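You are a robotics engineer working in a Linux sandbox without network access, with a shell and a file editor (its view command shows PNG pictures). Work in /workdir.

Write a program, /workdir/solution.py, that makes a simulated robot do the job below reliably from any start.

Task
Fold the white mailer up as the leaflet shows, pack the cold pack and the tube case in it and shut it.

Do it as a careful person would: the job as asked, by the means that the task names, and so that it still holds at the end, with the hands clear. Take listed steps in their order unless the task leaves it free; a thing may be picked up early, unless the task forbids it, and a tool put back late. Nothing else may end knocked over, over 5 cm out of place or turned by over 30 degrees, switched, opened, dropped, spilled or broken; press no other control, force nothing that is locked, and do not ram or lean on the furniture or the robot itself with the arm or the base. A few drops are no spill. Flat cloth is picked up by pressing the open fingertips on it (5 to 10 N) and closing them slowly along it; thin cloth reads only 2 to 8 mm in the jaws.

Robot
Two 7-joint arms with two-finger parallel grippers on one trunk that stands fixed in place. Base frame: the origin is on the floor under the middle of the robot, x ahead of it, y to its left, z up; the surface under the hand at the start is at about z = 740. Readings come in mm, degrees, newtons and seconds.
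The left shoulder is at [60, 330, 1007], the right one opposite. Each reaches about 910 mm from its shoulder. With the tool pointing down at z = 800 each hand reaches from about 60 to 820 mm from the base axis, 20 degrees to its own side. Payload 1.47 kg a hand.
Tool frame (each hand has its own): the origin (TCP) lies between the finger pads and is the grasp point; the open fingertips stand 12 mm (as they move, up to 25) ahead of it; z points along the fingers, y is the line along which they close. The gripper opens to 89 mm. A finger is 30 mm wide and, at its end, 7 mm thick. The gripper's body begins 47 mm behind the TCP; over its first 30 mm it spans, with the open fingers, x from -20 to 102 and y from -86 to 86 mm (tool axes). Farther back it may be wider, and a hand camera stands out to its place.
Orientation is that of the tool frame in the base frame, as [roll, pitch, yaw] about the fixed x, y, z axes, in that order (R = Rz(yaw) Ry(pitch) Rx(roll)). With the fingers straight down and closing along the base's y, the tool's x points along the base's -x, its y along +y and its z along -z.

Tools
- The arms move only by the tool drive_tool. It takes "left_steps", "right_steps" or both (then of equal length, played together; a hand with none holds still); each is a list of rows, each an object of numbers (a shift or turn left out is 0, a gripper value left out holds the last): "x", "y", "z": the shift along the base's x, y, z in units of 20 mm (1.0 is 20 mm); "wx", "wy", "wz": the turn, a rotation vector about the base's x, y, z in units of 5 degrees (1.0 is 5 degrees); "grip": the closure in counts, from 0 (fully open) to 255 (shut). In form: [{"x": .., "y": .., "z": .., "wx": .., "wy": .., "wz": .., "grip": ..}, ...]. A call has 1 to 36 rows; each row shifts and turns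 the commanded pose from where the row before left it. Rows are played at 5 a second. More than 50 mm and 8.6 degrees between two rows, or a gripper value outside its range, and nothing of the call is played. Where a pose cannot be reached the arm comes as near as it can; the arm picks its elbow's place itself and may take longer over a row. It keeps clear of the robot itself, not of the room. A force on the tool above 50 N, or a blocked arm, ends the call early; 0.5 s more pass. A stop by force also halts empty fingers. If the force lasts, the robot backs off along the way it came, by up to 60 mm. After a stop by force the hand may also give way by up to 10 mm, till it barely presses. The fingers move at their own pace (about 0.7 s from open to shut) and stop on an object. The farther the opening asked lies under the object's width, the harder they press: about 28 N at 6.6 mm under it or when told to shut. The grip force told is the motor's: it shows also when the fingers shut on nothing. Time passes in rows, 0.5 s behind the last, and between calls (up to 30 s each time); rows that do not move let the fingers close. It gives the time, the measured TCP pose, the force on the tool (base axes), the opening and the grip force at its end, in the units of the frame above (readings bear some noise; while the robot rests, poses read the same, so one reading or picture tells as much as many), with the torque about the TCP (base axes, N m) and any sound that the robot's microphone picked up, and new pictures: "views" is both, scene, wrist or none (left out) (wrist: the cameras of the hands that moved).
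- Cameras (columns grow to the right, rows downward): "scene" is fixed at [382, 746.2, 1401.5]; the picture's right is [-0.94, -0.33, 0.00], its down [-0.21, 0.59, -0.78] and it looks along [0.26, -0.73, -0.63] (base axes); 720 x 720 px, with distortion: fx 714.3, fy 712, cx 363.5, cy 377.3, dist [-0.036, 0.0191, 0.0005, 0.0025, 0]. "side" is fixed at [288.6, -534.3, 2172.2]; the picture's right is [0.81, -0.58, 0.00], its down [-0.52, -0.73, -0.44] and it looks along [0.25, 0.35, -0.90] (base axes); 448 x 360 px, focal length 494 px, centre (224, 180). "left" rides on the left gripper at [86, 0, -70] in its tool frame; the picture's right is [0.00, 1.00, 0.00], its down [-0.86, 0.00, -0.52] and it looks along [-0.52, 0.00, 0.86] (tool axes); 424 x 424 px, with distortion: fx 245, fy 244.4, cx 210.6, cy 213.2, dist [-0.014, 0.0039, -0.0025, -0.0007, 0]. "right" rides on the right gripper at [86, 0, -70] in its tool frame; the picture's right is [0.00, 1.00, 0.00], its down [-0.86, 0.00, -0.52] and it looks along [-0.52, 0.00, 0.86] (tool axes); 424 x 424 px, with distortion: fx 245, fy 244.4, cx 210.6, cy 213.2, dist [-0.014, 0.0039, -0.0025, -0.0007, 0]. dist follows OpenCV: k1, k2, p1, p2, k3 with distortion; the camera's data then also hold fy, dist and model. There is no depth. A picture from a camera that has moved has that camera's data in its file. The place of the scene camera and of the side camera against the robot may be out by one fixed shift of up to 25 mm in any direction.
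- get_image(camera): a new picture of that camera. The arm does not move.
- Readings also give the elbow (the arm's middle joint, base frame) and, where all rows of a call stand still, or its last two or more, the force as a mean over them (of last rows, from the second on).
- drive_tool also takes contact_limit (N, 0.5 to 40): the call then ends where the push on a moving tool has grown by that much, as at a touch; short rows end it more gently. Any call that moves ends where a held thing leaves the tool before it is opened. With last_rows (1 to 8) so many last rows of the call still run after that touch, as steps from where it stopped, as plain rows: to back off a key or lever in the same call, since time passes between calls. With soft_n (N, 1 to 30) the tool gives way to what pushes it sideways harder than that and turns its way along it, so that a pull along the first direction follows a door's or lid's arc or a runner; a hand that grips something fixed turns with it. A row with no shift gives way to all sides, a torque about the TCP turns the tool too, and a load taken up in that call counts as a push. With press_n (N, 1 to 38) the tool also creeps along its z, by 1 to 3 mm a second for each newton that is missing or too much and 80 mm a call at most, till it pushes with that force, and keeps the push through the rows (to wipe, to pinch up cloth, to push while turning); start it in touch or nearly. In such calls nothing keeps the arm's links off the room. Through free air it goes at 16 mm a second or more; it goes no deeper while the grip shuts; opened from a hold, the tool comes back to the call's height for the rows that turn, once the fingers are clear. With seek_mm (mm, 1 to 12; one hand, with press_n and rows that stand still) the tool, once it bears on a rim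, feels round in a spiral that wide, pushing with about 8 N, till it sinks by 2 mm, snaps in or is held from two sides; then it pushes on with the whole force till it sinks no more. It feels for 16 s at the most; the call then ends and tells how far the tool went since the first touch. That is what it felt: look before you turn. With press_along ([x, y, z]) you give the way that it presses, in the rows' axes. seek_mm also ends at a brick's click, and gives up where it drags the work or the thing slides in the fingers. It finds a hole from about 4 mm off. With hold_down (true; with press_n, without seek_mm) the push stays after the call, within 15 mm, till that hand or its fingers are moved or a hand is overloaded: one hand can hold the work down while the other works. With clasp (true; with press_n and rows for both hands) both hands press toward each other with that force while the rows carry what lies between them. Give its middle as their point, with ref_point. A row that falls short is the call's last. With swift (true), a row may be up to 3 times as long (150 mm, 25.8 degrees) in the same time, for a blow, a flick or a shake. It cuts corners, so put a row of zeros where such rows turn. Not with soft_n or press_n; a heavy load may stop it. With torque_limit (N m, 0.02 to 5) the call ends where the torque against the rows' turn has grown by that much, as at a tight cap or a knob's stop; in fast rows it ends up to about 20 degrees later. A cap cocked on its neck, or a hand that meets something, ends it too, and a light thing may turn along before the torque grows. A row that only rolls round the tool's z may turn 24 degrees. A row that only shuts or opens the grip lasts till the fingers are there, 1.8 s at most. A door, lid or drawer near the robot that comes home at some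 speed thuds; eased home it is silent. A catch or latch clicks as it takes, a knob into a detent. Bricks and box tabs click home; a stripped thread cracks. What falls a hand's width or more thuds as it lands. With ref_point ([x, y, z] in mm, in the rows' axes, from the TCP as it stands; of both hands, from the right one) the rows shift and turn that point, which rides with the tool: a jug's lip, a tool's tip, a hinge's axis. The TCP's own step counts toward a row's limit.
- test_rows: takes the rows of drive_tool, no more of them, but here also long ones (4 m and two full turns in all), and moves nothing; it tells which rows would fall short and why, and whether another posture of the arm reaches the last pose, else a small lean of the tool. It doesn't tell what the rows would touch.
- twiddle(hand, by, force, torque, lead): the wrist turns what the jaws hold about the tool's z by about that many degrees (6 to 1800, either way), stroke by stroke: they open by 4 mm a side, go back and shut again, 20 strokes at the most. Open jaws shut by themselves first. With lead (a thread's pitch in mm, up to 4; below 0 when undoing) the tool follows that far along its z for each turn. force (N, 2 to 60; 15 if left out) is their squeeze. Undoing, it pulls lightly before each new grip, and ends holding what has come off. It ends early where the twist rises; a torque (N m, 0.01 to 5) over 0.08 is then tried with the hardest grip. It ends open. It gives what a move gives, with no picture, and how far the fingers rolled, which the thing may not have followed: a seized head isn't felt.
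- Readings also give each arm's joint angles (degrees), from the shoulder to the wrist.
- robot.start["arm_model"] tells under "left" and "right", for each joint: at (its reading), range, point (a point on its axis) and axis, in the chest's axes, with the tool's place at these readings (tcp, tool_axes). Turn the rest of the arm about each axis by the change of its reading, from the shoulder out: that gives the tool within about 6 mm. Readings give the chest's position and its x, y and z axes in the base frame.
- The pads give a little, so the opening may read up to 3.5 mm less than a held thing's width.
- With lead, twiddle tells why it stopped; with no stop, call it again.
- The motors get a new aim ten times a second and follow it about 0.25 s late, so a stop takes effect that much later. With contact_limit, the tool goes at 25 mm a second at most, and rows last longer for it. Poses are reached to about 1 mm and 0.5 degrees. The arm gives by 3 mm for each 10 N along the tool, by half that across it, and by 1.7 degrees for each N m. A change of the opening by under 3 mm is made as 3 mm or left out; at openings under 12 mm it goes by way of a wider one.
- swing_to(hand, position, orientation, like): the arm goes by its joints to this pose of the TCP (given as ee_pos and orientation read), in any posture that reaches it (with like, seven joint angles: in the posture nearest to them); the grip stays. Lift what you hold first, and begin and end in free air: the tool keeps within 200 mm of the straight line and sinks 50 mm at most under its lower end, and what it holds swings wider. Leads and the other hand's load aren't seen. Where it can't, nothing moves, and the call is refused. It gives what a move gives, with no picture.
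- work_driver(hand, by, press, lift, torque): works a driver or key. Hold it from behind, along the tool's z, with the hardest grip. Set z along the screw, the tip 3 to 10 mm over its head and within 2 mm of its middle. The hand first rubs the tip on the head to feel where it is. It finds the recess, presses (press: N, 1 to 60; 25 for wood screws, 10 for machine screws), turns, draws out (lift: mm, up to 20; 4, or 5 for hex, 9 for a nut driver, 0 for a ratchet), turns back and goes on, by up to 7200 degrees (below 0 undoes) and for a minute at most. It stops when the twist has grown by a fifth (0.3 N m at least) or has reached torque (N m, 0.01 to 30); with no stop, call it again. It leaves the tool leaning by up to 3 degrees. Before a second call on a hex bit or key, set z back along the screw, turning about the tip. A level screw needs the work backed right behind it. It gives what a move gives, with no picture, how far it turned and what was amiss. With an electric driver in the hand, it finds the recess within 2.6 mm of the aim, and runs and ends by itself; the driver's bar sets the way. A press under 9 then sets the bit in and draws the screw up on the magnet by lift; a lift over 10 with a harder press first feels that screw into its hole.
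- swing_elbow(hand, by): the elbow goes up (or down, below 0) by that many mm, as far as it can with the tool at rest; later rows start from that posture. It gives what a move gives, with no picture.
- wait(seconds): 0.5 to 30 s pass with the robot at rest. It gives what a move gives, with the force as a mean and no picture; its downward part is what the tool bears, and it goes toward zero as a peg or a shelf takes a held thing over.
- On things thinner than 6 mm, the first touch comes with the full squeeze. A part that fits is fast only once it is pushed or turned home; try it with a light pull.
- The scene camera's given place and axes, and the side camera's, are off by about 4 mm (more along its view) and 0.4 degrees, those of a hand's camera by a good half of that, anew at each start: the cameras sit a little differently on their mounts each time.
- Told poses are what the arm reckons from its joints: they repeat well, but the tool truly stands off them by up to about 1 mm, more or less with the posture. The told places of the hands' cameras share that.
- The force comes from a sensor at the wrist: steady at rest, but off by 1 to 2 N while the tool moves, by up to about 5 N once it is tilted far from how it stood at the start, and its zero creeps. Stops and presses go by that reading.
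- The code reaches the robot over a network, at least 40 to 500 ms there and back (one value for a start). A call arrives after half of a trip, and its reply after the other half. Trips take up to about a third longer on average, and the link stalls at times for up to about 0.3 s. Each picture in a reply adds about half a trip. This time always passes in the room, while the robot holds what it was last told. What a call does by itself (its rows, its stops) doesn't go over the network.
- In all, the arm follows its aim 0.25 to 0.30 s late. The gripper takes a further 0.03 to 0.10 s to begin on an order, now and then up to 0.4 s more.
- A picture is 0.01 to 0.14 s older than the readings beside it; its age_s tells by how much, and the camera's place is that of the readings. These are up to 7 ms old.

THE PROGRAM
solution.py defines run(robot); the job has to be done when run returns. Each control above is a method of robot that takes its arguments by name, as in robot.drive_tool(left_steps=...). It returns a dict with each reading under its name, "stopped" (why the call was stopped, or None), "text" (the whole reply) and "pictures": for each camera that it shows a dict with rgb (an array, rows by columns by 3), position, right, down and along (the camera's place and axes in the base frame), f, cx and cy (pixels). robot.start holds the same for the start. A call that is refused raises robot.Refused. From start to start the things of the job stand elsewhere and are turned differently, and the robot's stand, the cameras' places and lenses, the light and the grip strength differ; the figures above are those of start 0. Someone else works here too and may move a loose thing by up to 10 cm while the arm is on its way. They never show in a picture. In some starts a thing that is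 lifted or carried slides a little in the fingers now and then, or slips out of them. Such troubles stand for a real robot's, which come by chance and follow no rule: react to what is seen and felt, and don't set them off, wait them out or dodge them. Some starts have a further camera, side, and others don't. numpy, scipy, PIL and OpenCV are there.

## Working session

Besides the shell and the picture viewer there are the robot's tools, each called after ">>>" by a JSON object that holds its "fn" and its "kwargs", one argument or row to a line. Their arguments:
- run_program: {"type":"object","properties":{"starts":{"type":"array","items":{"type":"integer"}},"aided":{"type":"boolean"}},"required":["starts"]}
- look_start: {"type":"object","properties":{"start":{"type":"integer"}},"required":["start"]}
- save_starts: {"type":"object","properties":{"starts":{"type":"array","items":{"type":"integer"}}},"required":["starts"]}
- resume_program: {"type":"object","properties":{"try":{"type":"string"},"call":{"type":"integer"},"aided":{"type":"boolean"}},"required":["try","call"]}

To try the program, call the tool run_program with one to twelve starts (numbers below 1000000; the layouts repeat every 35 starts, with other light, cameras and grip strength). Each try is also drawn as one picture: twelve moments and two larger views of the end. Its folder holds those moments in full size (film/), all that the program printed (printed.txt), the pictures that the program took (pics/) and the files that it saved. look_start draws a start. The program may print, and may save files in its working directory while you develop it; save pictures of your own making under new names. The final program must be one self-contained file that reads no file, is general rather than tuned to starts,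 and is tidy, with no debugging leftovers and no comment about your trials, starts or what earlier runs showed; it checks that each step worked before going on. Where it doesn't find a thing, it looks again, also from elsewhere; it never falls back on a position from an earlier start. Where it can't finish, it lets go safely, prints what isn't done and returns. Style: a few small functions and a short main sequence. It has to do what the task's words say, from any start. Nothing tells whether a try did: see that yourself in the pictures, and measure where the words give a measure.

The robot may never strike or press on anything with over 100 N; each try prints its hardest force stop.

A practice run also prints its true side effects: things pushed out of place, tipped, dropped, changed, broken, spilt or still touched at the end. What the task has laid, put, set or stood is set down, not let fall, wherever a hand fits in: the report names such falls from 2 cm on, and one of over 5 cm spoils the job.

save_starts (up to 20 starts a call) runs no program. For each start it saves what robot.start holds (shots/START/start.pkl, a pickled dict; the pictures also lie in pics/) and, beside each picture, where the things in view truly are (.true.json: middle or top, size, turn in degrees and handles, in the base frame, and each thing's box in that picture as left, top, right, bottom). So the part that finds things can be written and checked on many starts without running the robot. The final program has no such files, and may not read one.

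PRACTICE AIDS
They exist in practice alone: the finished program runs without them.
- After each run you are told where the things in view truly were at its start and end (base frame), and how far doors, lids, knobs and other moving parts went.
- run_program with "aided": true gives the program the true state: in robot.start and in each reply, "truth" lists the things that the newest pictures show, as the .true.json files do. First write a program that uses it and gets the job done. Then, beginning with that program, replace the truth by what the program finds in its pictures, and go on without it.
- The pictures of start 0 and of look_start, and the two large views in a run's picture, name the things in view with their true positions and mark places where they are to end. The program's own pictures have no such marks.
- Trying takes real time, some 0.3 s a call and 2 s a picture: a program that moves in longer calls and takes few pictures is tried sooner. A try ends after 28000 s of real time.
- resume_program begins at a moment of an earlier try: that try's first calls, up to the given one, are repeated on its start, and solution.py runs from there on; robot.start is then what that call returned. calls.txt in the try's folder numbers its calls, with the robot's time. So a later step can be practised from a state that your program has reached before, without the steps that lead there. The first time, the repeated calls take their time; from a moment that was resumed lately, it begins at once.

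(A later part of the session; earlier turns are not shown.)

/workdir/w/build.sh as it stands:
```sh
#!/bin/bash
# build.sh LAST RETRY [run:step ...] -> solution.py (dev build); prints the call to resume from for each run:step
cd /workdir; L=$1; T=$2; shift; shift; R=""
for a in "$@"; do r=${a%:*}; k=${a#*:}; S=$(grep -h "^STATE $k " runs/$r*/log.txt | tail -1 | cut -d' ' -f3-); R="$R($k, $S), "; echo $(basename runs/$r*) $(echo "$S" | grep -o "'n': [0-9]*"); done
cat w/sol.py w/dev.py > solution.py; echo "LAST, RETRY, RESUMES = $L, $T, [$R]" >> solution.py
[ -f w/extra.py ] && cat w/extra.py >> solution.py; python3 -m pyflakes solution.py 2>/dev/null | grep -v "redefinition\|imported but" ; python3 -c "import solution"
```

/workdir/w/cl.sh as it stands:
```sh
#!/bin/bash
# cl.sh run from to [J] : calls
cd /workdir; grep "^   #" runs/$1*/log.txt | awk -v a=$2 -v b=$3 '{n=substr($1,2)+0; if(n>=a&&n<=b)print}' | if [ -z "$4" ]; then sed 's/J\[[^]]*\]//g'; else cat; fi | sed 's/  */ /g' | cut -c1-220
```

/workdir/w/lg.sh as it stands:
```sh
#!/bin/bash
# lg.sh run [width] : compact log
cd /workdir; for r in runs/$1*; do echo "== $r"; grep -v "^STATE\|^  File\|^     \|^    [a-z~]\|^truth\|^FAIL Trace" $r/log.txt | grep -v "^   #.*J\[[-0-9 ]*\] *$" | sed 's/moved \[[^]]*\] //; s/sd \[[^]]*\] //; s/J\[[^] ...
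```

```bash
cd /workdir; w/build.sh 20 True; cat w/summ.py; python3 w/summ.py 2>/dev/null | head -50
```

```text
import pickle, json, glob
for s in range(35):
    d=pickle.load(open(f'shots/{s}/start.pkl','rb'))
    T={}
    for f in glob.glob(f'shots/{s}/pics/*.true.json'):
        for t in json.load(open(f))['things']: T[t['name']]=t
    m=T['white mailer']
    print(s, list(d['pictures']), 'M',m['centre'],m['size'],m['yaw'],'| C',T['cold pack']['centre'],T['cold pack']['size'],T['cold pack']['yaw'],'| T',T['tube case']['centre'],T['tube case']['size'],T['tube case']['yaw'], d['left_ee_pos'],d['right_ee_pos'], d['chest position'])
    if s==0: print(list(T))
    extra=[n for n in T if not n.startswith('white mailer') and n not in('cold pack','tube case')]
    if extra: print(extra)
0 ['scene', 'right', 'left', 'side'] M [611.0, 19.0, 741.0] [186.0, 108.0, 3.0] -121.0 | C [626.0, 385.0, 748.0] [111.0, 55.0, 17.0] -86.0 | T [694.0, -342.0, 751.0] [125.0, 48.0, 22.0] 102.0 [436.6, 153.7, 1048.8] [448.5, -669.4, 1015.8] [0.0, 0.0, 1007.1]
['white mailer', 'cold pack', 'white mailer inside', 'tube case', 'white mailer front wall', 'white mailer left front ear', 'white mailer right front ear', 'white mailer left outer wall', 'white mailer left wall top', 'white mailer right outer wall', 'white mailer left inner wall', 'white mailer right wall top', 'white mailer back wall', 'white mailer right inner wall', 'white mailer left back ear']
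1 ['scene', 'right', 'left', 'side'] M [579.0, 51.0, 741.0] [186.0, 108.0, 3.0] -106.0 | C [712.0, 316.0, 748.0] [111.0, 55.0, 17.0] -44.0 | T [606.0, -307.0, 751.0] [125.0, 48.0, 22.0] -138.0 [401.9, 229.2, 1053.3] [447.4, -116.5, 981.7] [-0.2, -0.0, 1006.8]
2 ['scene', 'right', 'left', 'side'] M [548.0, -116.0, 741.0] [186.0, 108.0, 3.0] 146.0 | C [652.0, 297.0, 748.0] [111.0, 55.0, 17.0] -84.0 | T [652.0, -489.0, 751.0] [125.0, 48.0, 22.0] -12.0 [458.9, 58.8, 992.1] [299.6, -650.6, 1057.3] [-0.1, 0.0, 1006.9]
3 ['scene', 'right', 'left', 'side'] M [531.0, 42.0, 741.0] [186.0, 108.0, 3.0] -79.0 | C [663.0, 307.0, 748.0] [111.0, 55.0, 17.0] -65.0 | T [711.0, -303.0, 751.0] [125.0, 48.0, 22.0] -125.0 [340.1, 616.2, 1038.0] [453.2, -664.7, 1021.8] [0.0, 0.1, 1006.9]
4 ['scene', 'right', 'left', 'side'] M [406.0, -47.0, 741.0] [186.0, 108.0, 3.0] -76.0 | C [601.0, 326.0, 748.0] [111.0, 55.0, 17.0] 172.0 | T [483.0, -349.0, 751.0] [125.0, 48.0, 22.0] -6.0 [381.2, 89.9, 1071.1] [392.5, -244.4, 1052.7] [0.1, -0.0, 1007.0]
5 ['scene', 'right', 'left', 'side'] M [650.0, 33.0, 741.0] [186.0, 108.0, 3.0] 43.0 | C [618.0, 392.0, 748.0] [111.0, 55.0, 17.0] -128.0 | T [654.0, -267.0, 751.0] [125.0, 48.0, 22.0] -60.0 [424.8, 183.4, 1062.0] [462.1, -654.0, 1005.4] [0.0, 0.0, 1006.9]
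6 ['scene', 'right', 'left', 'side'] M [684.0, -31.0, 741.0] [186.0, 108.0, 3.0] 70.0 | C [783.0, 398.0, 748.0] [111.0, 55.0, 17.0] -28.0 | T [761.0, -389.0, 751.0] [125.0, 48.0, 22.0] -24.0 [445.5, 673.3, 1013.9] [346.8, -609.6, 1033.0] [-0.0, 0.1, 1006.9]
7 ['scene', 'right', 'left', 'side'] M [562.0, 83.0, 741.0] [186.0, 108.0, 3.0] -76.0 | C [565.0, 458.0, 748.0] [111.0, 55.0, 17.0] -33.0 | T [501.0, -209.0, 751.0] [125.0, 48.0, 22.0] -155.0 [461.9, 268.3, 977.2] [379.4, -95.5, 1058.4] [-0.1, -0.1, 1007.0]
8 ['scene', 'right', 'left', 'side'] M [583.0, -54.0, 741.0] [186.0, 108.0, 3.0] 85.0 | C [612.0, 337.0, 748.0] [111.0, 55.0, 17.0] -103.0 | T [522.0, -424.0, 751.0] [125.0, 48.0, 22.0] -34.0 [429.8, 172.8, 1065.0] [394.6, -242.0, 1082.6] [-0.1, -0.0, 1007.1]
9 ['scene', 'right', 'left', 'side'] M [547.0, 40.0, 741.0] [186.0, 108.0, 3.0] -167.0 | C [568.0, 473.0, 748.0] [111.0, 55.0, 17.0] 62.0 | T [490.0, -265.0, 751.0] [125.0, 48.0, 22.0] -57.0 [456.1, 276.0, 1052.6] [432.6, -163.9, 1075.2] [-0.1, -0.1, 1007.0]
10 ['scene', 'right', 'left', 'side'] M [595.0, -65.0, 741.0] [186.0, 108.0, 3.0] -15.0 | C [500.0, 402.0, 748.0] [111.0, 55.0, 17.0] 35.0 | T [563.0, -236.0, 751.0] [125.0, 48.0, 22.0] 158.0 [417.6, 198.2, 1040.7] [489.0, -243.0, 973.9] [0.1, -0.1, 1007.0]
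11 ['scene', 'right', 'left', 'side'] M [609.0, -3.0, 741.0] [186.0, 108.0, 3.0] 128.0 | C [677.0, 482.0, 748.0] [111.0, 55.0, 17.0] -105.0 | T [716.0, -322.0, 751.0] [125.0, 48.0, 22.0] -71.0 [466.9, 210.7, 987.7] [453.9, -663.8, 983.5] [-0.1, 0.0, 1007.1]
12 ['scene', 'right', 'left', 'side'] M [679.0, 142.0, 741.0] [186.0, 108.0, 3.0] 47.0 | C [628.0, 465.0, 748.0] [111.0, 55.0, 17.0] -71.0 | T [647.0, -162.0, 751.0] [125.0, 48.0, 22.0] -98.0 [390.4, 249.8, 1081.6] [504.9, -591.9, 976.6] [0.1, 0.1, 1006.8]
13 ['scene', 'right', 'left', 'side'] M [672.0, 162.0, 741.0] [186.0, 108.0, 3.0] 73.0 | C [608.0, 381.0, 748.0] [111.0, 55.0, 17.0] -117.0 | T [581.0, -244.0, 751.0] [125.0, 48.0, 22.0] 96.0 [295.2, 654.4, 1082.2] [445.8, -123.7, 1054.2] [0.1, 0.1, 1006.9]
14 ['scene', 'right', 'left', 'side'] M [544.0, 140.0, 741.0] [186.0, 108.0, 3.0] -49.0 | C [458.0, 399.0, 748.0] [111.0, 55.0, 17.0] -68.0 | T [620.0, -237.0, 751.0] [125.0, 48.0, 22.0] 170.0 [454.8, 381.6, 991.1] [388.4, -49.7, 1077.8] [0.1, -0.0, 1007.0]
15 ['scene', 'right', 'left', 'side'] M [551.0, 55.0, 741.0] [186.0, 108.0, 3.0] -73.0 | C [526.0, 420.0, 748.0] [111.0, 55.0, 17.0] 115.0 | T [595.0, -252.0, 751.0] [125.0, 48.0, 22.0] -88.0 [441.5, 245.1, 1013.1] [523.1, -162.0, 971.6] [-0.1, 0.0, 1007.2]
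16 ['scene', 'right', 'left', 'side'] M [596.0, 60.0, 741.0] [186.0, 108.0, 3.0] -57.0 | C [667.0, 372.0, 748.0] [111.0, 55.0, 17.0] 65.0 | T [564.0, -367.0, 751.0] [125.0, 48.0, 22.0] 56.0 [466.8, 290.2, 1004.0] [429.4, -171.6, 1067.5] [0.0, 0.2, 1007.2]
17 ['scene', 'right', 'left', 'side'] M [589.0, 20.0, 741.0] [186.0, 108.0, 3.0] -102.0 | C [727.0, 368.0, 748.0] [111.0, 55.0, 17.0] 61.0 | T [561.0, -279.0, 751.0] [125.0, 48.0, 22.0] 98.0 [339.5, 616.6, 1045.4] [377.2, -105.0, 1070.6] [-0.1, -0.2, 1007.0]
18 ['scene', 'right', 'left', 'side'] M [506.0, -104.0, 741.0] [186.0, 108.0, 3.0] -45.0 | C [507.0, 259.0, 748.0] [111.0, 55.0, 17.0] -35.0 | T [466.0, -376.0, 751.0] [125.0, 48.0, 22.0] -128.0 [451.7, 100.7, 994.3] [396.2, -238.5, 1051.4] [-0.2, 0.1, 1007.0]
19 ['scene', 'right', 'left', 'side'] M [504.0, 97.0, 741.0] [186.0, 108.0, 3.0] -50.0 | C [362.0, 359.0, 748.0] [111.0, 55.0, 17.0] -74.0 | T [615.0, -329.0, 751.0] [125.0, 48.0, 22.0] -96.0 [420.0, 300.9, 1009.0] [377.6, -102.1, 1072.3] [0.1, -0.0, 1007.0]
20 ['scene', 'right', 'left', 'side'] M [555.0, -69.0, 741.0] [186.0, 108.0, 3.0] -6.0 | C [691.0, 354.0, 748.0] [111.0, 55.0, 17.0] 69.0 | T [467.0, -400.0, 751.0] [125.0, 48.0, 22.0] 37.0 [439.7, 144.5, 998.5] [416.1, -201.2, 1039.3] [-0.2, -0.2, 1007.0]
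21 ['scene', 'right', 'left', 'side'] M [659.0, -95.0, 741.0] [186.0, 108.0, 3.0] 123.0 | C [669.0, 359.0, 748.0] [111.0, 55.0, 17.0] 60.0 | T [573.0, -491.0, 751.0] [125.0, 48.0, 22.0] 174.0 [443.1, 133.4, 1047.0] [472.2, -343.2, 1064.3] [-0.1, 0.2, 1007.0]
22 ['scene', 'right', 'left', 'side'] M [523.0, 208.0, 741.0] [186.0, 108.0, 3.0] 130.0 | C [442.0, 457.0, 748.0] [111.0, 55.0, 17.0] 105.0 | T [444.0, -191.0, 751.0] [125.0, 48.0, 22.0] 165.0 [445.8, 461.1, 1055.8] [389.5, -40.0, 1075.2] [0.1, -0.0, 1007.1]
23 ['scene', 'right', 'left', 'side'] M [529.0, -8.0, 741.0] [186.0, 108.0, 3.0] 134.0 | C [667.0, 195.0, 748.0] [111.0, 55.0, 17.0] -101.0 | T [565.0, -421.0, 751.0] [125.0, 48.0, 22.0] 111.0 [570.2, 230.5, 974.8] [467.5, -309.6, 993.8] [0.0, 0.1, 1006.8]
24 ['scene', 'right', 'left', 'side'] M [636.0, 158.0, 741.0] [186.0, 108.0, 3.0] 29.0 | C [725.0, 523.0, 748.0] [111.0, 55.0, 17.0] -80.0 | T [652.0, -31.0, 751.0] [125.0, 48.0, 22.0] 180.0 [263.2, 675.3, 1059.1] [501.8, -6.4, 1072.1] [-0.1, 0.2, 1007.1]
25 ['scene', 'right', 'left', 'side'] M [489.0, -24.0, 741.0] [186.0, 108.0, 3.0] -71.0 | C [685.0, 270.0, 748.0] [111.0, 55.0, 17.0] -31.0 | T [474.0, -330.0, 751.0] [125.0, 48.0, 22.0] -124.0 [435.9, 156.4, 1040.3] [423.4, -186.9, 1057.6] [0.1, -0.0, 1006.9]
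26 ['scene', 'right', 'left', 'side'] M [477.0, 80.0, 741.0] [186.0, 108.0, 3.0] -105.0 | C [631.0, 398.0, 748.0] [111.0, 55.0, 17.0] -144.0 | T [458.0, -292.0, 751.0] [125.0, 48.0, 22.0] -69.0 [552.0, 333.2, 974.7] [450.0, -108.5, 998.2] [0.0, 0.1, 1007.0]
27 ['scene', 'right', 'left', 'side'] M [475.0, 49.0, 741.0] [186.0, 108.0, 3.0] 173.0 | C [650.0, 315.0, 748.0] [111.0, 55.0, 17.0] 96.0 | T [575.0, -377.0, 751.0] [125.0, 48.0, 22.0] 68.0 [424.9, 183.6, 1036.4] [439.3, -145.7, 1026.3] [0.1, -0.1, 1006.9]
28 ['scene', 'right', 'left', 'side'] M [430.0, -35.0, 741.0] [186.0, 108.0, 3.0] -122.0 | C [400.0, 400.0, 748.0] [111.0, 55.0, 17.0] -160.0 | T [521.0, -292.0, 751.0] [125.0, 48.0, 22.0] -6.0 [424.4, 184.8, 1028.0] [490.9, -207.1, 976.2] [0.1, -0.0, 1007.0]
29 ['scene', 'right', 'left', 'side'] M [575.0, 196.0, 741.0] [186.0, 108.0, 3.0] 66.0 | C [645.0, 515.0, 748.0] [111.0, 55.0, 17.0] 141.0 | T [715.0, -132.0, 751.0] [125.0, 48.0, 22.0] -104.0 [412.7, 338.5, 1042.6] [421.3, -502.5, 1052.9] [-0.0, -0.1, 1007.0]
30 ['scene', 'right', 'left', 'side'] M [569.0, 94.0, 741.0] [186.0, 108.0, 3.0] -95.0 | C [680.0, 385.0, 748.0] [111.0, 55.0, 17.0] -93.0 | T [726.0, -149.0, 751.0] [125.0, 48.0, 22.0] -37.0 [303.9, 647.6, 1076.2] [490.1, -614.7, 1018.0] [-0.1, 0.1, 1007.0]
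31 ['scene', 'right', 'left', 'side'] M [491.0, -47.0, 741.0] [186.0, 108.0, 3.0] -65.0 | C [507.0, 357.0, 748.0] [111.0, 55.0, 17.0] 13.0 | T [513.0, -368.0, 751.0] [125.0, 48.0, 22.0] -113.0 [447.9, 115.5, 1048.3] [425.0, -182.2, 1081.5] [0.0, 0.1, 1007.0]
32 ['scene', 'right', 'left', 'side'] M [637.0, -25.0, 741.0] [186.0, 108.0, 3.0] 145.0 | C [731.0, 421.0, 748.0] [111.0, 55.0, 17.0] -67.0 | T [776.0, -334.0, 751.0] [125.0, 48.0, 22.0] 155.0 [527.0, 201.5, 976.8] [354.3, -601.8, 1027.4] [-0.1, 0.2, 1007.0]
33 ['scene', 'right', 'left', 'side'] M [512.0, 25.0, 741.0] [186.0, 108.0, 3.0] -114.0 | C [600.0, 400.0, 748.0] [111.0, 55.0, 17.0] -18.0 | T [730.0, -301.0, 751.0] [125.0, 48.0, 22.0] 87.0 [399.2, 233.4, 1056.6] [458.8, -658.1, 1035.3] [0.1, 0.1, 1007.3]
34 ['scene', 'right', 'left', 'side'] M [598.0, 111.0, 741.0] [186.0, 108.0, 3.0] 145.0 | C [593.0, 363.0, 748.0] [111.0, 55.0, 17.0] 100.0 | T [451.0, -317.0, 751.0] [125.0, 48.0, 22.0] 132.0 [470.3, 334.2, 1022.0] [437.3, -151.5, 997.7] [0.0, 0.0, 1007.1]
```

>>> {"fn": "run_program", "kwargs": {
  "starts": [4,6,2,13],
  "aided": true
}}

```text
start 4: the program ran to its end; ended at 411 s after 174 calls; force stops 2, the hardest at 54 N; side effects: none; picture: runs/059_start4/film.png
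truly, at the start (base frame, mm): white mailer middle [406.0, -47.0, 741.0], turned -76.0 degrees; cold pack middle [601.0, 326.0, 748.0], turned 172.0 degrees; white mailer inside top [410.0, -46.0, 743.0], turned -76.0 degrees; tube case middle [483.0, -349.0, 751.0], turned -6.0 degrees; white mailer right inner wall middle [454.0, -235.0, 741.0], turned to 0.0 degrees (shut 90.0, open 0.0); white mailer right wall top middle [446.0, -201.0, 741.0], turned to 0.0 degrees (shut 90.0, open 0.0); white mailer right front ear middle [353.0, -178.0, 741.0], turned to -0.0 degrees (shut 90.0, open 0.0); white mailer right outer wall middle [437.0, -168.0, 741.0], turned to -0.0 degrees (shut 90.0, open 0.0); white mailer left outer wall middle [375.0, 74.0, 741.0], turned to -0.0 degrees (shut 90.0, open 0.0); white mailer left wall top middle [366.0, 108.0, 741.0], turned to 0.0 degrees (shut 90.0, open 0.0); white mailer left inner wall middle [357.0, 141.0, 741.0], turned to 0.0 degrees (shut 90.0, open 0.0); white mailer left back ear middle [459.0, 85.0, 741.0], turned to 0.0 degrees (shut 90.0, open 0.0); white mailer left front ear middle [296.0, 42.0, 741.0], turned to -0.0 degrees (shut 90.0, open 0.0); white mailer right back ear middle [516.0, -136.0, 741.0], turned to 0.0 degrees (shut 90.0, open 0.0); white mailer front wall middle [323.0, -68.0, 741.0], turned to 0.0 degrees (shut 90.0, open 0.0); white mailer back wall middle [489.0, -25.0, 741.0], turned to -0.0 degrees (shut 90.0, open 0.0)
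truly, at the end (base frame, mm): white mailer middle [491.0, 36.0, 742.0], turned 95.0 degrees; cold pack middle [601.0, 326.0, 748.0], turned 172.0 degrees; white mailer inside top [487.0, 36.0, 744.0], turned 95.0 degrees; tube case middle [485.0, -465.0, 751.0], turned -7.0 degrees; white mailer left lid wing middle [345.0, -82.0, 798.0], turned to -1.4 degrees (shut 90.0, open 0.0); white mailer right front ear middle [540.0, 154.0, 772.0], turned to -0.8 degrees (shut 90.0, open 0.0); white mailer right inner wall middle [475.0, 229.0, 743.0], turned to -0.0 degrees (shut 90.0, open 0.0); white mailer left inner wall middle [507.0, -157.0, 742.0], turned to -0.0 degrees (shut 90.0, open 0.0); white mailer right wall top middle [478.0, 195.0, 743.0], turned to 0.3 degrees (shut 90.0, open 0.0); white mailer right lid wing middle [327.0, 128.0, 799.0], turned to 0.3 degrees (shut 90.0, open 0.0); white mailer left back ear middle [420.0, -84.0, 756.0], turned to -3.8 degrees (shut 90.0, open 0.0); white mailer left front ear middle [533.0, -51.0, 775.0], turned to 88.7 degrees (shut 90.0, open 0.0); white mailer left wall top middle [505.0, -123.0, 742.0], turned to -0.0 degrees (shut 90.0, open 0.0); white mailer right back ear middle [400.0, 142.0, 756.0], turned to -5.1 degrees (shut 90.0, open 0.0); white mailer right outer wall middle [481.0, 161.0, 743.0], turned to -0.1 degrees (shut 90.0, open 0.0); white mailer left outer wall middle [502.0, -89.0, 742.0], turned to 0.5 degrees (shut 90.0, open 0.0)
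truly, parts that move: white mailer right inner wall turns from 90 (shut) to 0 (open) degrees: 0 at the start, 0 to 0 on the way, -0 at the end; white mailer right wall top turns from 90 (shut) to 0 (open) degrees: 0 at the start, 0 to 0.4 on the way, 0.3 at the end; white mailer right front ear turns from 90 (shut) to 0 (open) degrees: -0 at the start, -8.2 to 0.1 on the way, -0.8 at the end; white mailer right outer wall turns from 90 (shut) to 0 (open) degrees: -0 at the start, -0.1 to 0.7 on the way, -0.1 at the end; white mailer left outer wall turns from 90 (shut) to 0 (open) degrees: -0 at the start, -0 to 0.6 on the way, 0.5 at the end; white mailer left wall top turns from 90 (shut) to 0 (open) degrees: 0 at the start, 0 to 0 on the way, -0 at the end; white mailer left inner wall turns from 90 (shut) to 0 (open) degrees: 0 at the start, 0 to 0 on the way, -0 at the end; white mailer left back ear turns from 90 (shut) to 0 (open) degrees: 0 at the start, -27.9 to 0.4 on the way, -3.8 at the end
raise_front_wall: stopped in row 5 (left hand): the force on the tool passed its limit at 50 N (the readings are from after the stop); the commanded pose is now the measured one
fold_ears: stopped in row 10 (right hand): the force on the tool passed its limit at 54 N (the readings are from after the stop); the commanded pose is now the measured one
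fold_ears: the mailer does not look as it should
fold_ears: the mailer does not look as it should
fold_ears: the mailer does not look as it should
FAIL ['STEP 5 fold_ears call 112 t 304.6'] Trouble('fold ears') | require(tries_left, step.__name__.replace('_', ' '))

start 6: the program ran to its end; ended at 341 s after 148 calls; force stops 0; side effects: none; picture: runs/059_start6/film.png
truly, at the start (base frame, mm): white mailer middle [684.0, -31.0, 741.0], turned 70.0 degrees; cold pack middle [783.0, 398.0, 748.0], turned -28.0 degrees; white mailer inside top [680.0, -30.0, 743.0], turned 70.0 degrees; tube case middle [761.0, -389.0, 751.0], turned -24.0 degrees
truly, at the end (base frame, mm): white mailer middle [529.0, 40.0, 741.0], turned -12.0 degrees; cold pack middle [783.0, 398.0, 748.0], turned -28.0 degrees; white mailer inside top [530.0, 44.0, 743.0], turned -12.0 degrees; tube case middle [761.0, -389.0, 751.0], turned -24.0 degrees; white mailer tuck flap middle [548.0, 133.0, 929.0], turned to 34.1 degrees (shut 90.0, open 0.0); white mailer lid middle [547.0, 127.0, 852.0], turned to 0.8 degrees (shut 90.0, open 0.0); white mailer front wall middle [516.0, -21.0, 771.0], turned to 73.1 degrees (shut 90.0, open 0.0); white mailer right lid wing middle [650.0, 105.0, 852.0], turned to 0.3 degrees (shut 90.0, open 0.0); white mailer right front ear middle [628.0, -44.0, 770.0], turned to -1.1 degrees (shut 90.0, open 0.0); white mailer left lid wing middle [444.0, 148.0, 852.0], turned to 0.1 degrees (shut 90.0, open 0.0); white mailer left front ear middle [405.0, 2.0, 770.0], turned to -1.1 degrees (shut 90.0, open 0.0); white mailer back wall middle [542.0, 103.0, 772.0], turned to 72.6 degrees (shut 90.0, open 0.0); white mailer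 right back ear middle [654.0, 82.0, 769.0], turned to -7.0 degrees (shut 90.0, open 0.0); white mailer right outer wall middle [652.0, 15.0, 742.0], turned to 0.0 degrees (shut 90.0, open 0.0); white mailer left back ear middle [432.0, 130.0, 769.0], turned to -11.5 degrees (shut 90.0, open 0.0); white mailer right wall top middle [686.0, 8.0, 742.0], turned to 0.0 degrees (shut 90.0, open 0.0)
truly, parts that move: white mailer left inner wall turns from 90 (shut) to 0 (open) degrees: 0 at the start, 0 to 0 on the way, -0 at the end; white mailer left wall top turns from 90 (shut) to 0 (open) degrees: 0 at the start, 0 to 0.1 on the way, 0.1 at the end; white mailer left outer wall turns from 90 (shut) to 0 (open) degrees: -0 at the start, -0.5 to -0 on the way, -0.5 at the end; white mailer left back ear turns from 90 (shut) to 0 (open) degrees: 0 at the start, -24.8 to 0.2 on the way, -11.5 at the end; white mailer left front ear turns from 90 (shut) to 0 (open) degrees: -0 at the start, -5.3 to -0 on the way, -1.1 at the end; white mailer left lid wing turns from 90 (shut) to 0 (open) degrees: 0 at the start, 0 to 0.2 on the way, 0.1 at the end; white mailer right lid wing turns from 90 (shut) to 0 (open) degrees: 0 at the start, 0 to 0.4 on the way, 0.3 at the end; white mailer right back ear turns from 90 (shut) to 0 (open) degrees: 0 at the start, -24.8 to 0.6 on the way, -7 at the end
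turn_to_bench: left hand out of reach, approached as far as the arm can: row 13 (row 13: the arm is stretched; short by 14.0 mm and 4.0 degrees)
turn_to_bench: the front wall is not in the jaws
turn_to_bench: the front wall is not in the jaws
turn_to_bench: the fingers meet the mailer
FAIL ['STEP 4 turn_to_bench call 74 t 217.8'] Trouble('turn to bench') | require(tries_left, step.__name__.replace('_', ' '))

start 2: the program ran to its end; ended at 355 s after 159 calls; force stops 1, the hardest at 53 N; side effects: none; picture: runs/059_start2/film.png
truly, at the start (base frame, mm): white mailer middle [548.0, -116.0, 741.0], turned 146.0 degrees; cold pack middle [652.0, 297.0, 748.0], turned -84.0 degrees; white mailer inside top [546.0, -119.0, 743.0], turned 146.0 degrees; tube case middle [652.0, -489.0, 751.0], turned -12.0 degrees; white mailer right front ear middle [502.0, 18.0, 741.0], turned to -0.0 degrees (shut 90.0, open 0.0); white mailer right wall top middle [416.0, -25.0, 741.0], turned to -0.0 degrees (shut 90.0, open 0.0); white mailer right inner wall middle [388.0, -6.0, 741.0], turned to -0.0 degrees (shut 90.0, open 0.0); white mailer right outer wall middle [445.0, -45.0, 741.0], turned to -0.0 degrees (shut 90.0, open 0.0); white mailer front wall middle [596.0, -45.0, 741.0], turned to 0.0 degrees (shut 90.0, open 0.0); white mailer right back ear middle [407.0, -121.0, 741.0], turned to 0.0 degrees (shut 90.0, open 0.0); white mailer back wall middle [499.0, -186.0, 741.0], turned to -0.0 degrees (shut 90.0, open 0.0); white mailer right lid wing middle [365.0, -196.0, 741.0], turned to 0.0 degrees (shut 90.0, open 0.0); white mailer left front ear middle [689.0, -111.0, 741.0], turned to -0.0 degrees (shut 90.0, open 0.0);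 white mailer left outer wall middle [651.0, -186.0, 741.0], turned to -0.0 degrees (shut 90.0, open 0.0); white mailer lid middle [452.0, -255.0, 741.0], turned to -0.0 degrees (shut 90.0, open 0.0); white mailer left back ear middle [594.0, -249.0, 741.0], turned to 0.0 degrees (shut 90.0, open 0.0)
truly, at the end (base frame, mm): white mailer middle [520.0, -45.0, 742.0], turned 85.0 degrees; cold pack middle [652.0, 317.0, 748.0], turned -83.0 degrees; white mailer inside top [516.0, -44.0, 743.0], turned 85.0 degrees; tube case middle [652.0, -489.0, 751.0], turned -12.0 degrees; white mailer right lid wing middle [374.0, 73.0, 797.0], turned to -1.4 degrees (shut 90.0, open 0.0); white mailer left front ear middle [569.0, -163.0, 772.0], turned to -0.9 degrees (shut 90.0, open 0.0); white mailer left inner wall middle [504.0, -238.0, 742.0], turned to -0.0 degrees (shut 90.0, open 0.0); white mailer right inner wall middle [537.0, 149.0, 742.0], turned to -0.0 degrees (shut 90.0, open 0.0); white mailer left wall top middle [507.0, -204.0, 742.0], turned to -0.0 degrees (shut 90.0, open 0.0); white mailer right back ear middle [449.0, 75.0, 755.0], turned to -3.3 degrees (shut 90.0, open 0.0); white mailer left lid wing middle [357.0, -137.0, 798.0], turned to 0.2 degrees (shut 90.0, open 0.0); white mailer right front ear middle [562.0, 43.0, 774.0], turned to 86.9 degrees (shut 90.0, open 0.0); white mailer right wall top middle [534.0, 115.0, 742.0], turned to -0.0 degrees (shut 90.0, open 0.0); white mailer left back ear middle [430.0, -151.0, 756.0], turned to -4.2 degrees (shut 90.0, open 0.0); white mailer left outer wall middle [510.0, -169.0, 742.0], turned to -0.0 degrees (shut 90.0, open 0.0); white mailer right outer wall middle [531.0, 80.0, 742.0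], turned to 0.5 degrees (shut 90.0, open 0.0)
truly, parts that move: white mailer right front ear turns from 90 (shut) to 0 (open) degrees: -0 at the start, -8.6 to 160.1 on the way, 86.9 at the end; white mailer right wall top turns from 90 (shut) to 0 (open) degrees: -0 at the start, -0 to -0 on the way, -0 at the end; white mailer right inner wall turns from 90 (shut) to 0 (open) degrees: -0 at the start, -0 to -0 on the way, -0 at the end; white mailer right outer wall turns from 90 (shut) to 0 (open) degrees: -0 at the start, -0.4 to 0.7 on the way, 0.5 at the end; white mailer front wall turns from 90 (shut) to 0 (open) degrees: 0 at the start, 0 to 138.9 on the way, 82.9 at the end; white mailer right back ear turns from 90 (shut) to 0 (open) degrees: 0 at the start, -22.3 to 0.5 on the way, -3.3 at the end; white mailer back wall turns from 90 (shut) to 0 (open) degrees: -0 at the start, -0.1 to 144.4 on the way, 28.9 at the end; white mailer right lid wing turns from 90 (shut) to 0 (open) degrees: 0 at the start, -1.4 to 0.5 on the way, -1.4 at the end
fold_ears: stopped in row 11 (left hand): the force on the tool passed its limit at 53 N (the readings are from after the stop); the commanded pose is now the measured one
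fold_ears: the mailer does not look as it should
fold_ears: the mailer does not look as it should
fold_ears: the mailer does not look as it should
FAIL ['STEP 5 fold_ears call 97 t 256.4'] Trouble('fold ears') | require(tries_left, step.__name__.replace('_', ' '))

start 13: the program ran to its end; ended at 422 s after 171 calls; force stops 0; side effects: none; picture: runs/059_start13/film.png
truly, at the start (base frame, mm): white mailer middle [672.0, 162.0, 741.0], turned 73.0 degrees; cold pack middle [608.0, 381.0, 748.0], turned -117.0 degrees; white mailer inside top [668.0, 163.0, 743.0], turned 73.0 degrees; tube case middle [581.0, -244.0, 751.0], turned 96.0 degrees; white mailer left inner wall middle [614.0, -23.0, 741.0], turned to 0.0 degrees (shut 90.0, open 0.0); white mailer left wall top middle [625.0, 9.0, 741.0], turned to 0.0 degrees (shut 90.0, open 0.0); white mailer left back ear middle [558.0, 78.0, 741.0], turned to 0.0 degrees (shut 90.0, open 0.0); white mailer left lid wing middle [479.0, 112.0, 741.0], turned to 0.0 degrees (shut 90.0, open 0.0); white mailer left outer wall middle [635.0, 43.0, 741.0], turned to -0.0 degrees (shut 90.0, open 0.0); white mailer left front ear middle [719.0, 29.0, 741.0], turned to -0.0 degrees (shut 90.0, open 0.0)
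truly, at the end (base frame, mm): white mailer middle [484.0, -53.0, 794.0], turned 0.0 degrees; cold pack middle [623.0, 477.0, 748.0], turned -117.0 degrees; white mailer inside top [484.0, -50.0, 791.0], turned 0.0 degrees; tube case middle [692.0, -324.0, 751.0], turned 96.0 degrees; white mailer right front ear middle [594.0, -46.0, 867.0], turned to -0.9 degrees (shut 90.0, open 0.0); white mailer front wall middle [481.0, -45.0, 862.0], turned to 76.1 degrees (shut 90.0, open 0.0); white mailer right wall top middle [643.0, -52.0, 802.0], turned to -0.0 degrees (shut 90.0, open 0.0); white mailer right outer wall middle [609.0, -52.0, 800.0], turned to 0.6 degrees (shut 90.0, open 0.0); white mailer right inner wall middle [678.0, -52.0, 803.0], turned to -0.0 degrees (shut 90.0, open 0.0); white mailer tuck flap middle [485.0, 156.0, 761.0], turned to 35.0 degrees (shut 90.0, open 0.0); white mailer right lid wing middle [591.0, 81.0, 749.0], turned to 0.3 degrees (shut 90.0, open 0.0); white mailer lid middle [486.0, 81.0, 744.0], turned to 0.6 degrees (shut 90.0, open 0.0); white mailer left front ear middle [367.0, -46.0, 857.0], turned to -0.9 degrees (shut 90.0, open 0.0)
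truly, parts that move: white mailer left inner wall turns from 90 (shut) to 0 (open) degrees: 0 at the start, 0 to 0 on the way, -0 at the end; white mailer left wall top turns from 90 (shut) to 0 (open) degrees: 0 at the start, 0 to 0 on the way, -0 at the end; white mailer left back ear turns from 90 (shut) to 0 (open) degrees: 0 at the start, -27 to 0.5 on the way, -12.9 at the end; white mailer left lid wing turns from 90 (shut) to 0 (open) degrees: 0 at the start, 0 to 0.5 on the way, 0.4 at the end; white mailer left outer wall turns from 90 (shut) to 0 (open) degrees: -0 at the start, -0.4 to 0.1 on the way, -0.4 at the end; white mailer left front ear turns from 90 (shut) to 0 (open) degrees: -0 at the start, -6.9 to 0.1 on the way, -0.9 at the end; white mailer right lid wing turns from 90 (shut) to 0 (open) degrees: 0 at the start, 0 to 0.3 on the way, 0.3 at the end; white mailer right back ear turns from 90 (shut) to 0 (open) degrees: 0 at the start, -27 to 0.4 on the way, -9.3 at the end
turn_to_bench: left hand out of reach, approached as far as the arm can: row 15 (row 15: the arm is stretched; short by 19.0 mm and 6.0 degrees)
turn_to_bench: the front wall is not in the jaws
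turn_to_bench: the front wall is not in the jaws
FAIL ['STEP 4 turn_to_bench call 109 t 303.8'] Trouble('the mailer is not to be seen') | find_mailer(job, before)
```

```bash
cd /workdir; w/lg.sh 059_start2 170 | head -60
```

```text
== runs/059_start2
 fit #5 ok [ 548.9 -111.8 145.9] err [ 0.9 4.2 -0.1] n 147 sh 0.006 
 fit #8 ok [ 550. -117.2 146.2] err [ 2. -1.2 0.2] n 246 sh 0.003 
survey [ 547.6 -115.9 146. ] edge 394.5 s -1 [array([ 1.4, -1. , 3.2, 0. , 0.2, -0.4]), array([ 2. , -0.2, 3. , -0. , 0.3, -0.1])]
STEP 0 set_aside call 8 t 13.4
 item cold pack [646.9 300.2 96.3] ([652.0, 297.0, 748.0], -84.0, 0)
 item cold pack [651.4 299.9 96.7] ([652.0, 297.0, 748.0], -84.0, 0)
 in hand [-0.5 -0.6 0.1] est [652.1 319.5 761.6] ([652.0, 318.0, 765.0], -84.0, 0)
 item cold pack [651.5 319.8 97.2] ([652.0, 317.0, 748.0], -83.0, 0)
STEP 1 set_aside call 22 t 32.5
 item tube case [ 653. -487.4 168.6] ([652.0, -489.0, 751.0], -12.0, 0)
STEP 2 raise_back_wall call 22 t 32.5
 fit #27 ok [ 547.4 -116.4 145.8] err [-0.6 -0.4 -0.2] n 325 sh 0.001 
 fit #34 ok [528.6 -52.8 177.8] err [-1.4 -0.8 -0.2] n 345 sh 0.001 
 fit #41 ok [493.4 0.3 177.2] err [-0.6 -1.7 0.2] n 331 sh 0.001 
 fit #48 ok [455.4 53.6 177.3] err [-0.6 -1.4 0.3] n 311 sh 0.001 
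 fit #55 ok [429.5 86.3 176.8] err [-1.5 -1.7 0.8] n 292 sh 0.001 
 fit #60 ok [429.5 85.9 176.7] err [-1.5 -2.1 0.7] n 191 sh 0.000 
 fit #70 ok [434.1 89.2 177.3] err [-0.9 -1.8 0.3] n 212 sh 0.001 BW=86/85 LBE=-9/-10 RBE=-9/-10
STEP 3 raise_front_wall call 70 t 164.1
 fit #76 ok [436.2 92.2 176.4] err [ 0.2 -0.8 0.4] n 125 sh 0.002 BW=80/78 LBE=-9/-10 RBE=-8/-10
 fit #87 ok [436.9 90.9 177.6] err [-1.1 -1.1 0.6] n 244 sh 0.001 FW=82/83 BW=78/77 LBE=-10/-10 RBE=-9/-10
STEP 4 turn_to_bench call 87 t 230.9
 fit #97 ok [491.1 -0.7 89.6] err [-1.9 -0.7 -0.4] n 111 sh 0.000 FW=90/90 BW=78/76 LBE=-8 RBE=-9/-10
STEP 5 fold_ears call 97 t 256.4
 #104 drive t274 l [449 138 765] F[1.3 0. 1. ] w0.0 g20 stopped in row 11 (left hand): the force on the tool passed its limit at 53 N (the readings are from after the sto
TROUBLE Trouble('stopped in row 11 (left hand): the force on the tool passed its limit at 53 N (the readings are from after the stop); the commanded pose is now the measu
 fit #116 ok [519.4 -45.1 265.7] err [ -0.6 -0.1 -179.3] n 172 sh 0.025 FW=85/83 BW=83 LFE=-1/87 RBE=-9/-4
 fit #116 ok [519.4 -44.9 265.7] err [ -0.6 0.1 -179.3] n 167 sh 0.026 FW=85/83 BW=83 LFE=21/87 LBE=17 RBE=-9/-4
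 fit #116 ok [519.4 -44.9 265.7] err [ -0.6 0.1 -179.3] n 166 sh 0.026 FW=85/83 BW=83 LFE=42/87 LBE=42 RBE=-9/-4
 fit #116 ok [519.4 -44.9 265.7] err [ -0.6 0.1 -179.3] n 167 sh 0.026 FW=85/83 BW=83 LFE=62/87 LBE=67 RBE=-9/-4
 fit #116 ok [519.4 -44.9 265.7] err [ -0.6 0.1 -179.3] n 165 sh 0.026 FW=85/83 BW=83 LFE=83/87 LBE=93 RBE=-9/-4
 fit #119 BAD [520.1 -45.7 265.5] err [ 0.1 -0.7 -179.5] n 111 sh 0.266 FW=85 BW=82 LFE=-1/87 LBE=1/-3 RBE=-9/-4
 fit #119 BAD [ 301.9 -280.9 290.7] err [-218.1 -235.9 -154.3] n 3 sh 0.000 FW=85 BW=82 LFE=-1/87 RBE=-9/-4
TROUBLE Trouble('the mailer does not look as it should')
 fit #131 ok [519.1 -45.3 265.7] err [ -0.9 -0.3 -179.3] n 174 sh 0.025 FW=85/83 BW=83 LFE=-2/87 RBE=-9/-4
 fit #134 BAD [520.3 -45.8 265.5] err [ 0.3 -0.8 -179.5] n 116 sh 0.247 FW=85 BW=84 LFE=-1/87 RBE=-9/-4
 fit #134 BAD [ 303.5 -283.6 291.4] err [-216.5 -238.6 -153.6] n 2 sh 0.000 FW=85 BW=82 LFE=-1/87 RBE=-9/-4
TROUBLE Trouble('the mailer does not look as it should')
 fit #146 ok [519.4 -44.9 265.7] err [ -0.6 0.1 -179.3] n 177 sh 0.024 FW=85/83 BW=83 LFE=-2/87 RBE=-9/-4
 fit #149 BAD [520.3 -45.8 265.5] err [ 0.3 -0.8 -179.5] n 110 sh 0.249 FW=85 BW=84 LFE=-1/87 RBE=-9/-4
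 fit #149 BAD [ 301.5 -284. 291. ] err [-218.5 -239. -154. ] n 2 sh 0.000 FW=85 BW=82 LFE=-1/87 RBE=-9/-4
TROUBLE Trouble('the mailer does not look as it should')
<run_path>.Trouble: the mailer does not look as it should

During handling of the above exception, another exception occurred:

Traceback (most recent call last):
<run_path>.Trouble: fold ears
```

View /workdir/runs/059_start2/film.png

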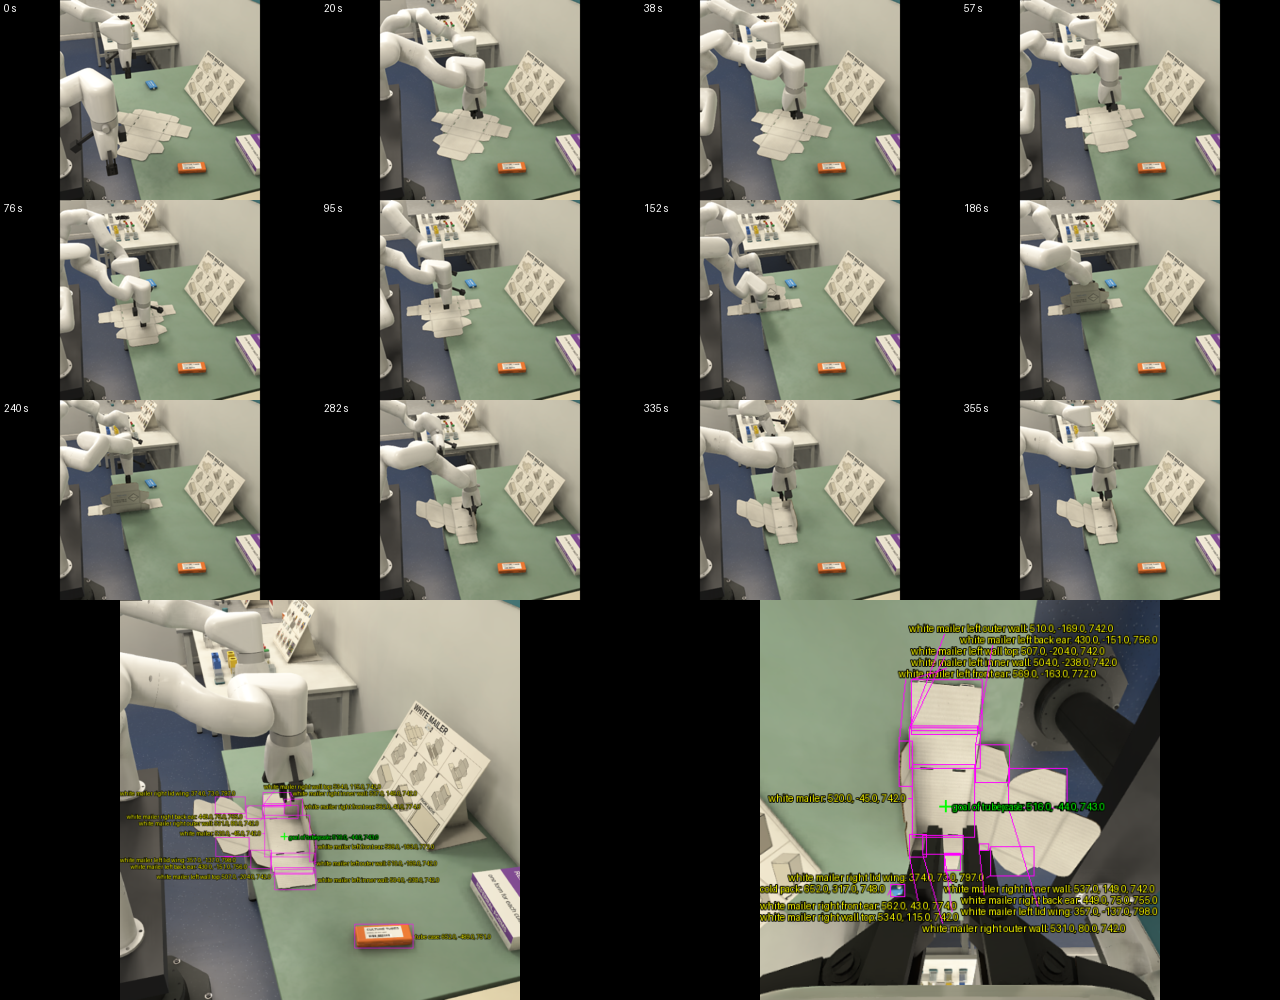

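```bash
cd /workdir; w/lg.sh 059_start6 170 | sed -n '2,40p' | grep -v "item\|Traceback\|^$\|During"; w/cl.sh 059_start6 74 100 J | cut -c1-150
```

```text
 fit #5 ok [682.6 -26.4 70.6] err [-1.4 4.6 0.6] n 175 sh 0.002 
 fit #8 ok [683.1 -30.4 70.6] err [-0.9 0.6 0.6] n 268 sh 0.003 
survey [684.3 -31.5 70.3] edge 497.1 s 1 [array([ 1.4, 0.2, -3.5, 0.1, 0.3, -0.1]), array([-0.3, -0.7, 1.1, 0.2, 0. , 0.1])]
STEP 0 set_aside call 8 t 13.6
STEP 1 set_aside call 8 t 13.6
STEP 2 raise_back_wall call 8 t 13.6
 fit #13 ok [684.6 -31.4 70.4] err [ 0.6 -0.4 0.4] n 320 sh 0.001 
 fit #21 ok [647.6 -87.9 24. ] err [ 0.6 -0.9 -0. ] n 341 sh 0.001 
 fit #28 ok [634.8 -82. 6.5] err [-0.2 -1. 0.5] n 361 sh 0.001 
 fit #35 ok [569.6 -81.5 2.4] err [-0.4 -0.5 0.4] n 355 sh 0.001 
 fit #42 ok [531.5 -80. 2.2] err [-0.5 -1. 0.2] n 353 sh 0.001 
 fit #47 ok [532. -79.4 2.3] err [-1. -0.4 0.3] n 210 sh 0.000 
 fit #57 ok [535.7 -82.8 2.1] err [-0.3 0.2 0.1] n 333 sh 0.001 BW=87/86 LBE=-10/-12 RBE=-10/-12
STEP 3 raise_front_wall call 57 t 150.2
 fit #63 ok [538.2 -85. 2.5] err [ 0.2 -0. 0.5] n 155 sh 0.002 BW=81/80 LBE=-10/-12 RBE=-9/-12
 fit #74 ok [538.2 -83.2 1.5] err [ 0.2 -0.2 0.5] n 312 sh 0.000 FW=83/82 BW=80/79 LBE=-10/-12 RBE=-11/-12
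STEP 4 turn_to_bench call 74 t 217.8
TROUBLE Trouble('left hand out of reach, approached as far as the arm can: row 13 (row 13: the arm is stretched; short by 14.0 mm and 4.0 degrees)')
 fit #87 ok [ 539.5 -83.5 -178.7] err [ 1.5 -0.5 -179.7] n 184 sh 0.002 FW=77/82 BW=81/79 LBE=-9/-12 RBE=-8
TROUBLE Trouble('the front wall is not in the jaws')
 fit #105 ok [ 453.7 19.9 -178.7] err [ -82.3 64.9 -179.7] n 45 sh 0.011 FW=83/76 BW=83 FLAP=0/34 LBE=-8 RBE=-9
TROUBLE Trouble('the front wall is not in the jaws')
 fit #123 BAD [ 484.7 -27.2 -330.4] err [-51.3 17.8 28.6] n 12 sh 0.033 FW=83/76 BW=83 FLAP=0/34 LBE=-9 RBE=-9
 fit #128 BAD [ 476.9 -3.2 -337. ] err [-59.1 41.8 22. ] n 30 sh 0.025 FW=83/76 BW=90 FLAP=0/34 LBE=-9 RBE=-9
 fit #133 ok [ 470.6 -17. -324.2] err [-65.4 28. 34.8] n 36 sh 0.007 FW=83/76 BW=111 FLAP=-0/34 LBE=-9 RBE=-9
 #138 drive t330 l [533 -45 827] F[0.4 0.8 0.1] w30.0 g0 stopped in row 3 (left hand): the force on the tool changed by as much as was asked; the commanded pose now lies 
TROUBLE Trouble('the fingers meet the mailer')
<run_path>.Trouble: the fingers meet the mailer
<run_path>.Trouble: turn to bench
 #75 drive t222 r [ 622 -366 958] F[-0.5 0. 0.3] w0.0 g22 J[ -8 28 -13 88 43 85 -32] 
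 #76 drive t225 l [ 561 -94 1054] F[ 0.3 0.6 -0.1] w0.0 g22 J[ 34 52 20 25 -14 103 64] 
 #77 wait t226 l [ 561 -94 1055] F[0.2 0.4 0.2] w0.0 g23 J[ 34 52 20 25 -14 103 64] r [ 622 -366 958] F[-0.5 -0.1 0.1] w0.0 g22 J[ -8 28 -13 87 43 85 
 #78 drive t228 l [ 561 -94 1055] F[0.1 0.7 0.3] w9.9 g0 J[ 34 52 20 25 -14 103 64] 
 #79 drive t229 l [ 560 -93 1057] F[-0.1 0.6 0.1] w9.9 g0 J[ 34 51 19 27 -13 102 64] 
 #80 drive t231 r [ 622 -366 958] F[-0.6 -0.1 0.1] w9.9 g0 J[ -8 28 -13 87 43 85 -32] 
 #81 drive t232 r [ 622 -411 1011] F[-0.6 0.2 0.3] w9.9 g0 J[-14 30 -14 76 42 96 -30] 
 #82 drive t233 r [ 622 -411 1018] F[-0.5 0. 0. ] w9.9 g0 J[-14 29 -14 75 42 96 -30] 
 #83 swing t236 l [ 552 300 1083] F[ 0.5 0.2 -0.3] w9.9 g0 J[ 7 -13 -3 118 -3 55 6] 
 #84 swing t238 r [ 552 -300 1082] F[-0.4 0.1 0.6] w9.9 g0 J[ 5 -13 -1 118 -2 55 5] 
 #85 drive t239 l [ 552 300 1083] F[0.3 0.3 0.1] w0.0 g22 J[ 7 -13 -3 118 -3 55 6] r [ 552 -300 1083] F[-0.5 0. 0.5] w0.0 g22 J[ 5 -13 -1 118 -2 55 5]
 #88 drive t243 l [622 365 958] F[0.8 0. 0.1] w0.0 g23 J[ -8 28 -14 87 44 85 -32] 
 #89 drive t245 r [ 572 -12 1054] F[-0.9 0.6 0.2] w0.0 g23 J[22 28 14 66 -7 87 34] 
 #90 drive t247 r [574 -14 894] F[-1.2 -0.1 3.2] w0.0 g22 J[21 30 13 89 -7 62 35] 
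 #91 drive t248 r [573 -20 845] F[-0.3 0. 0.7] w30.0 g0 J[21 33 12 93 -8 55 35] 
 #92 drive t250 r [573 -20 794] F[-0.4 -0.1 0.3] w30.0 g0 J[22 37 11 95 -9 49 36] 
 #93 drive t252 r [572 -29 794] F[-0.3 -0.1 -0.1] w0.0 g23 J[21 36 11 97 -9 48 35] 
 #94 wait t254 l [622 365 959] F[0.6 0.2 0. ] w0.0 g23 J[ -8 28 -14 87 44 85 -32] r [573 -29 794] F[-0.3 0.1 0. ] w0.0 g23 J[21 36 11 96 -9 48 35] 
 #95 drive t256 l [622 365 959] F[0.5 0.3 0.2] w9.9 g0 J[ -8 28 -14 87 44 85 -32] 
 #96 drive t257 l [ 622 411 1012] F[0.4 0.3 0. ] w9.9 g0 J[-13 30 -15 76 42 96 -30] 
 #97 drive t258 l [ 622 411 1018] F[0.6 0.5 0.2] w9.9 g0 J[-13 30 -15 75 42 96 -30] 
 #98 drive t260 r [572 -29 794] F[-0.2 0.1 0.1] w9.9 g0 J[21 36 11 96 -9 48 35] 
 #99 drive t262 r [573 -29 865] F[-0.4 0.1 0.2] w9.9 g0 J[20 30 12 94 -8 57 34] 
 #100 drive t263 r [ 573 -30 1022] F[-0.3 -0.2 -0.5] w9.9 g0 J[21 25 13 76 -6 80 32] 
```

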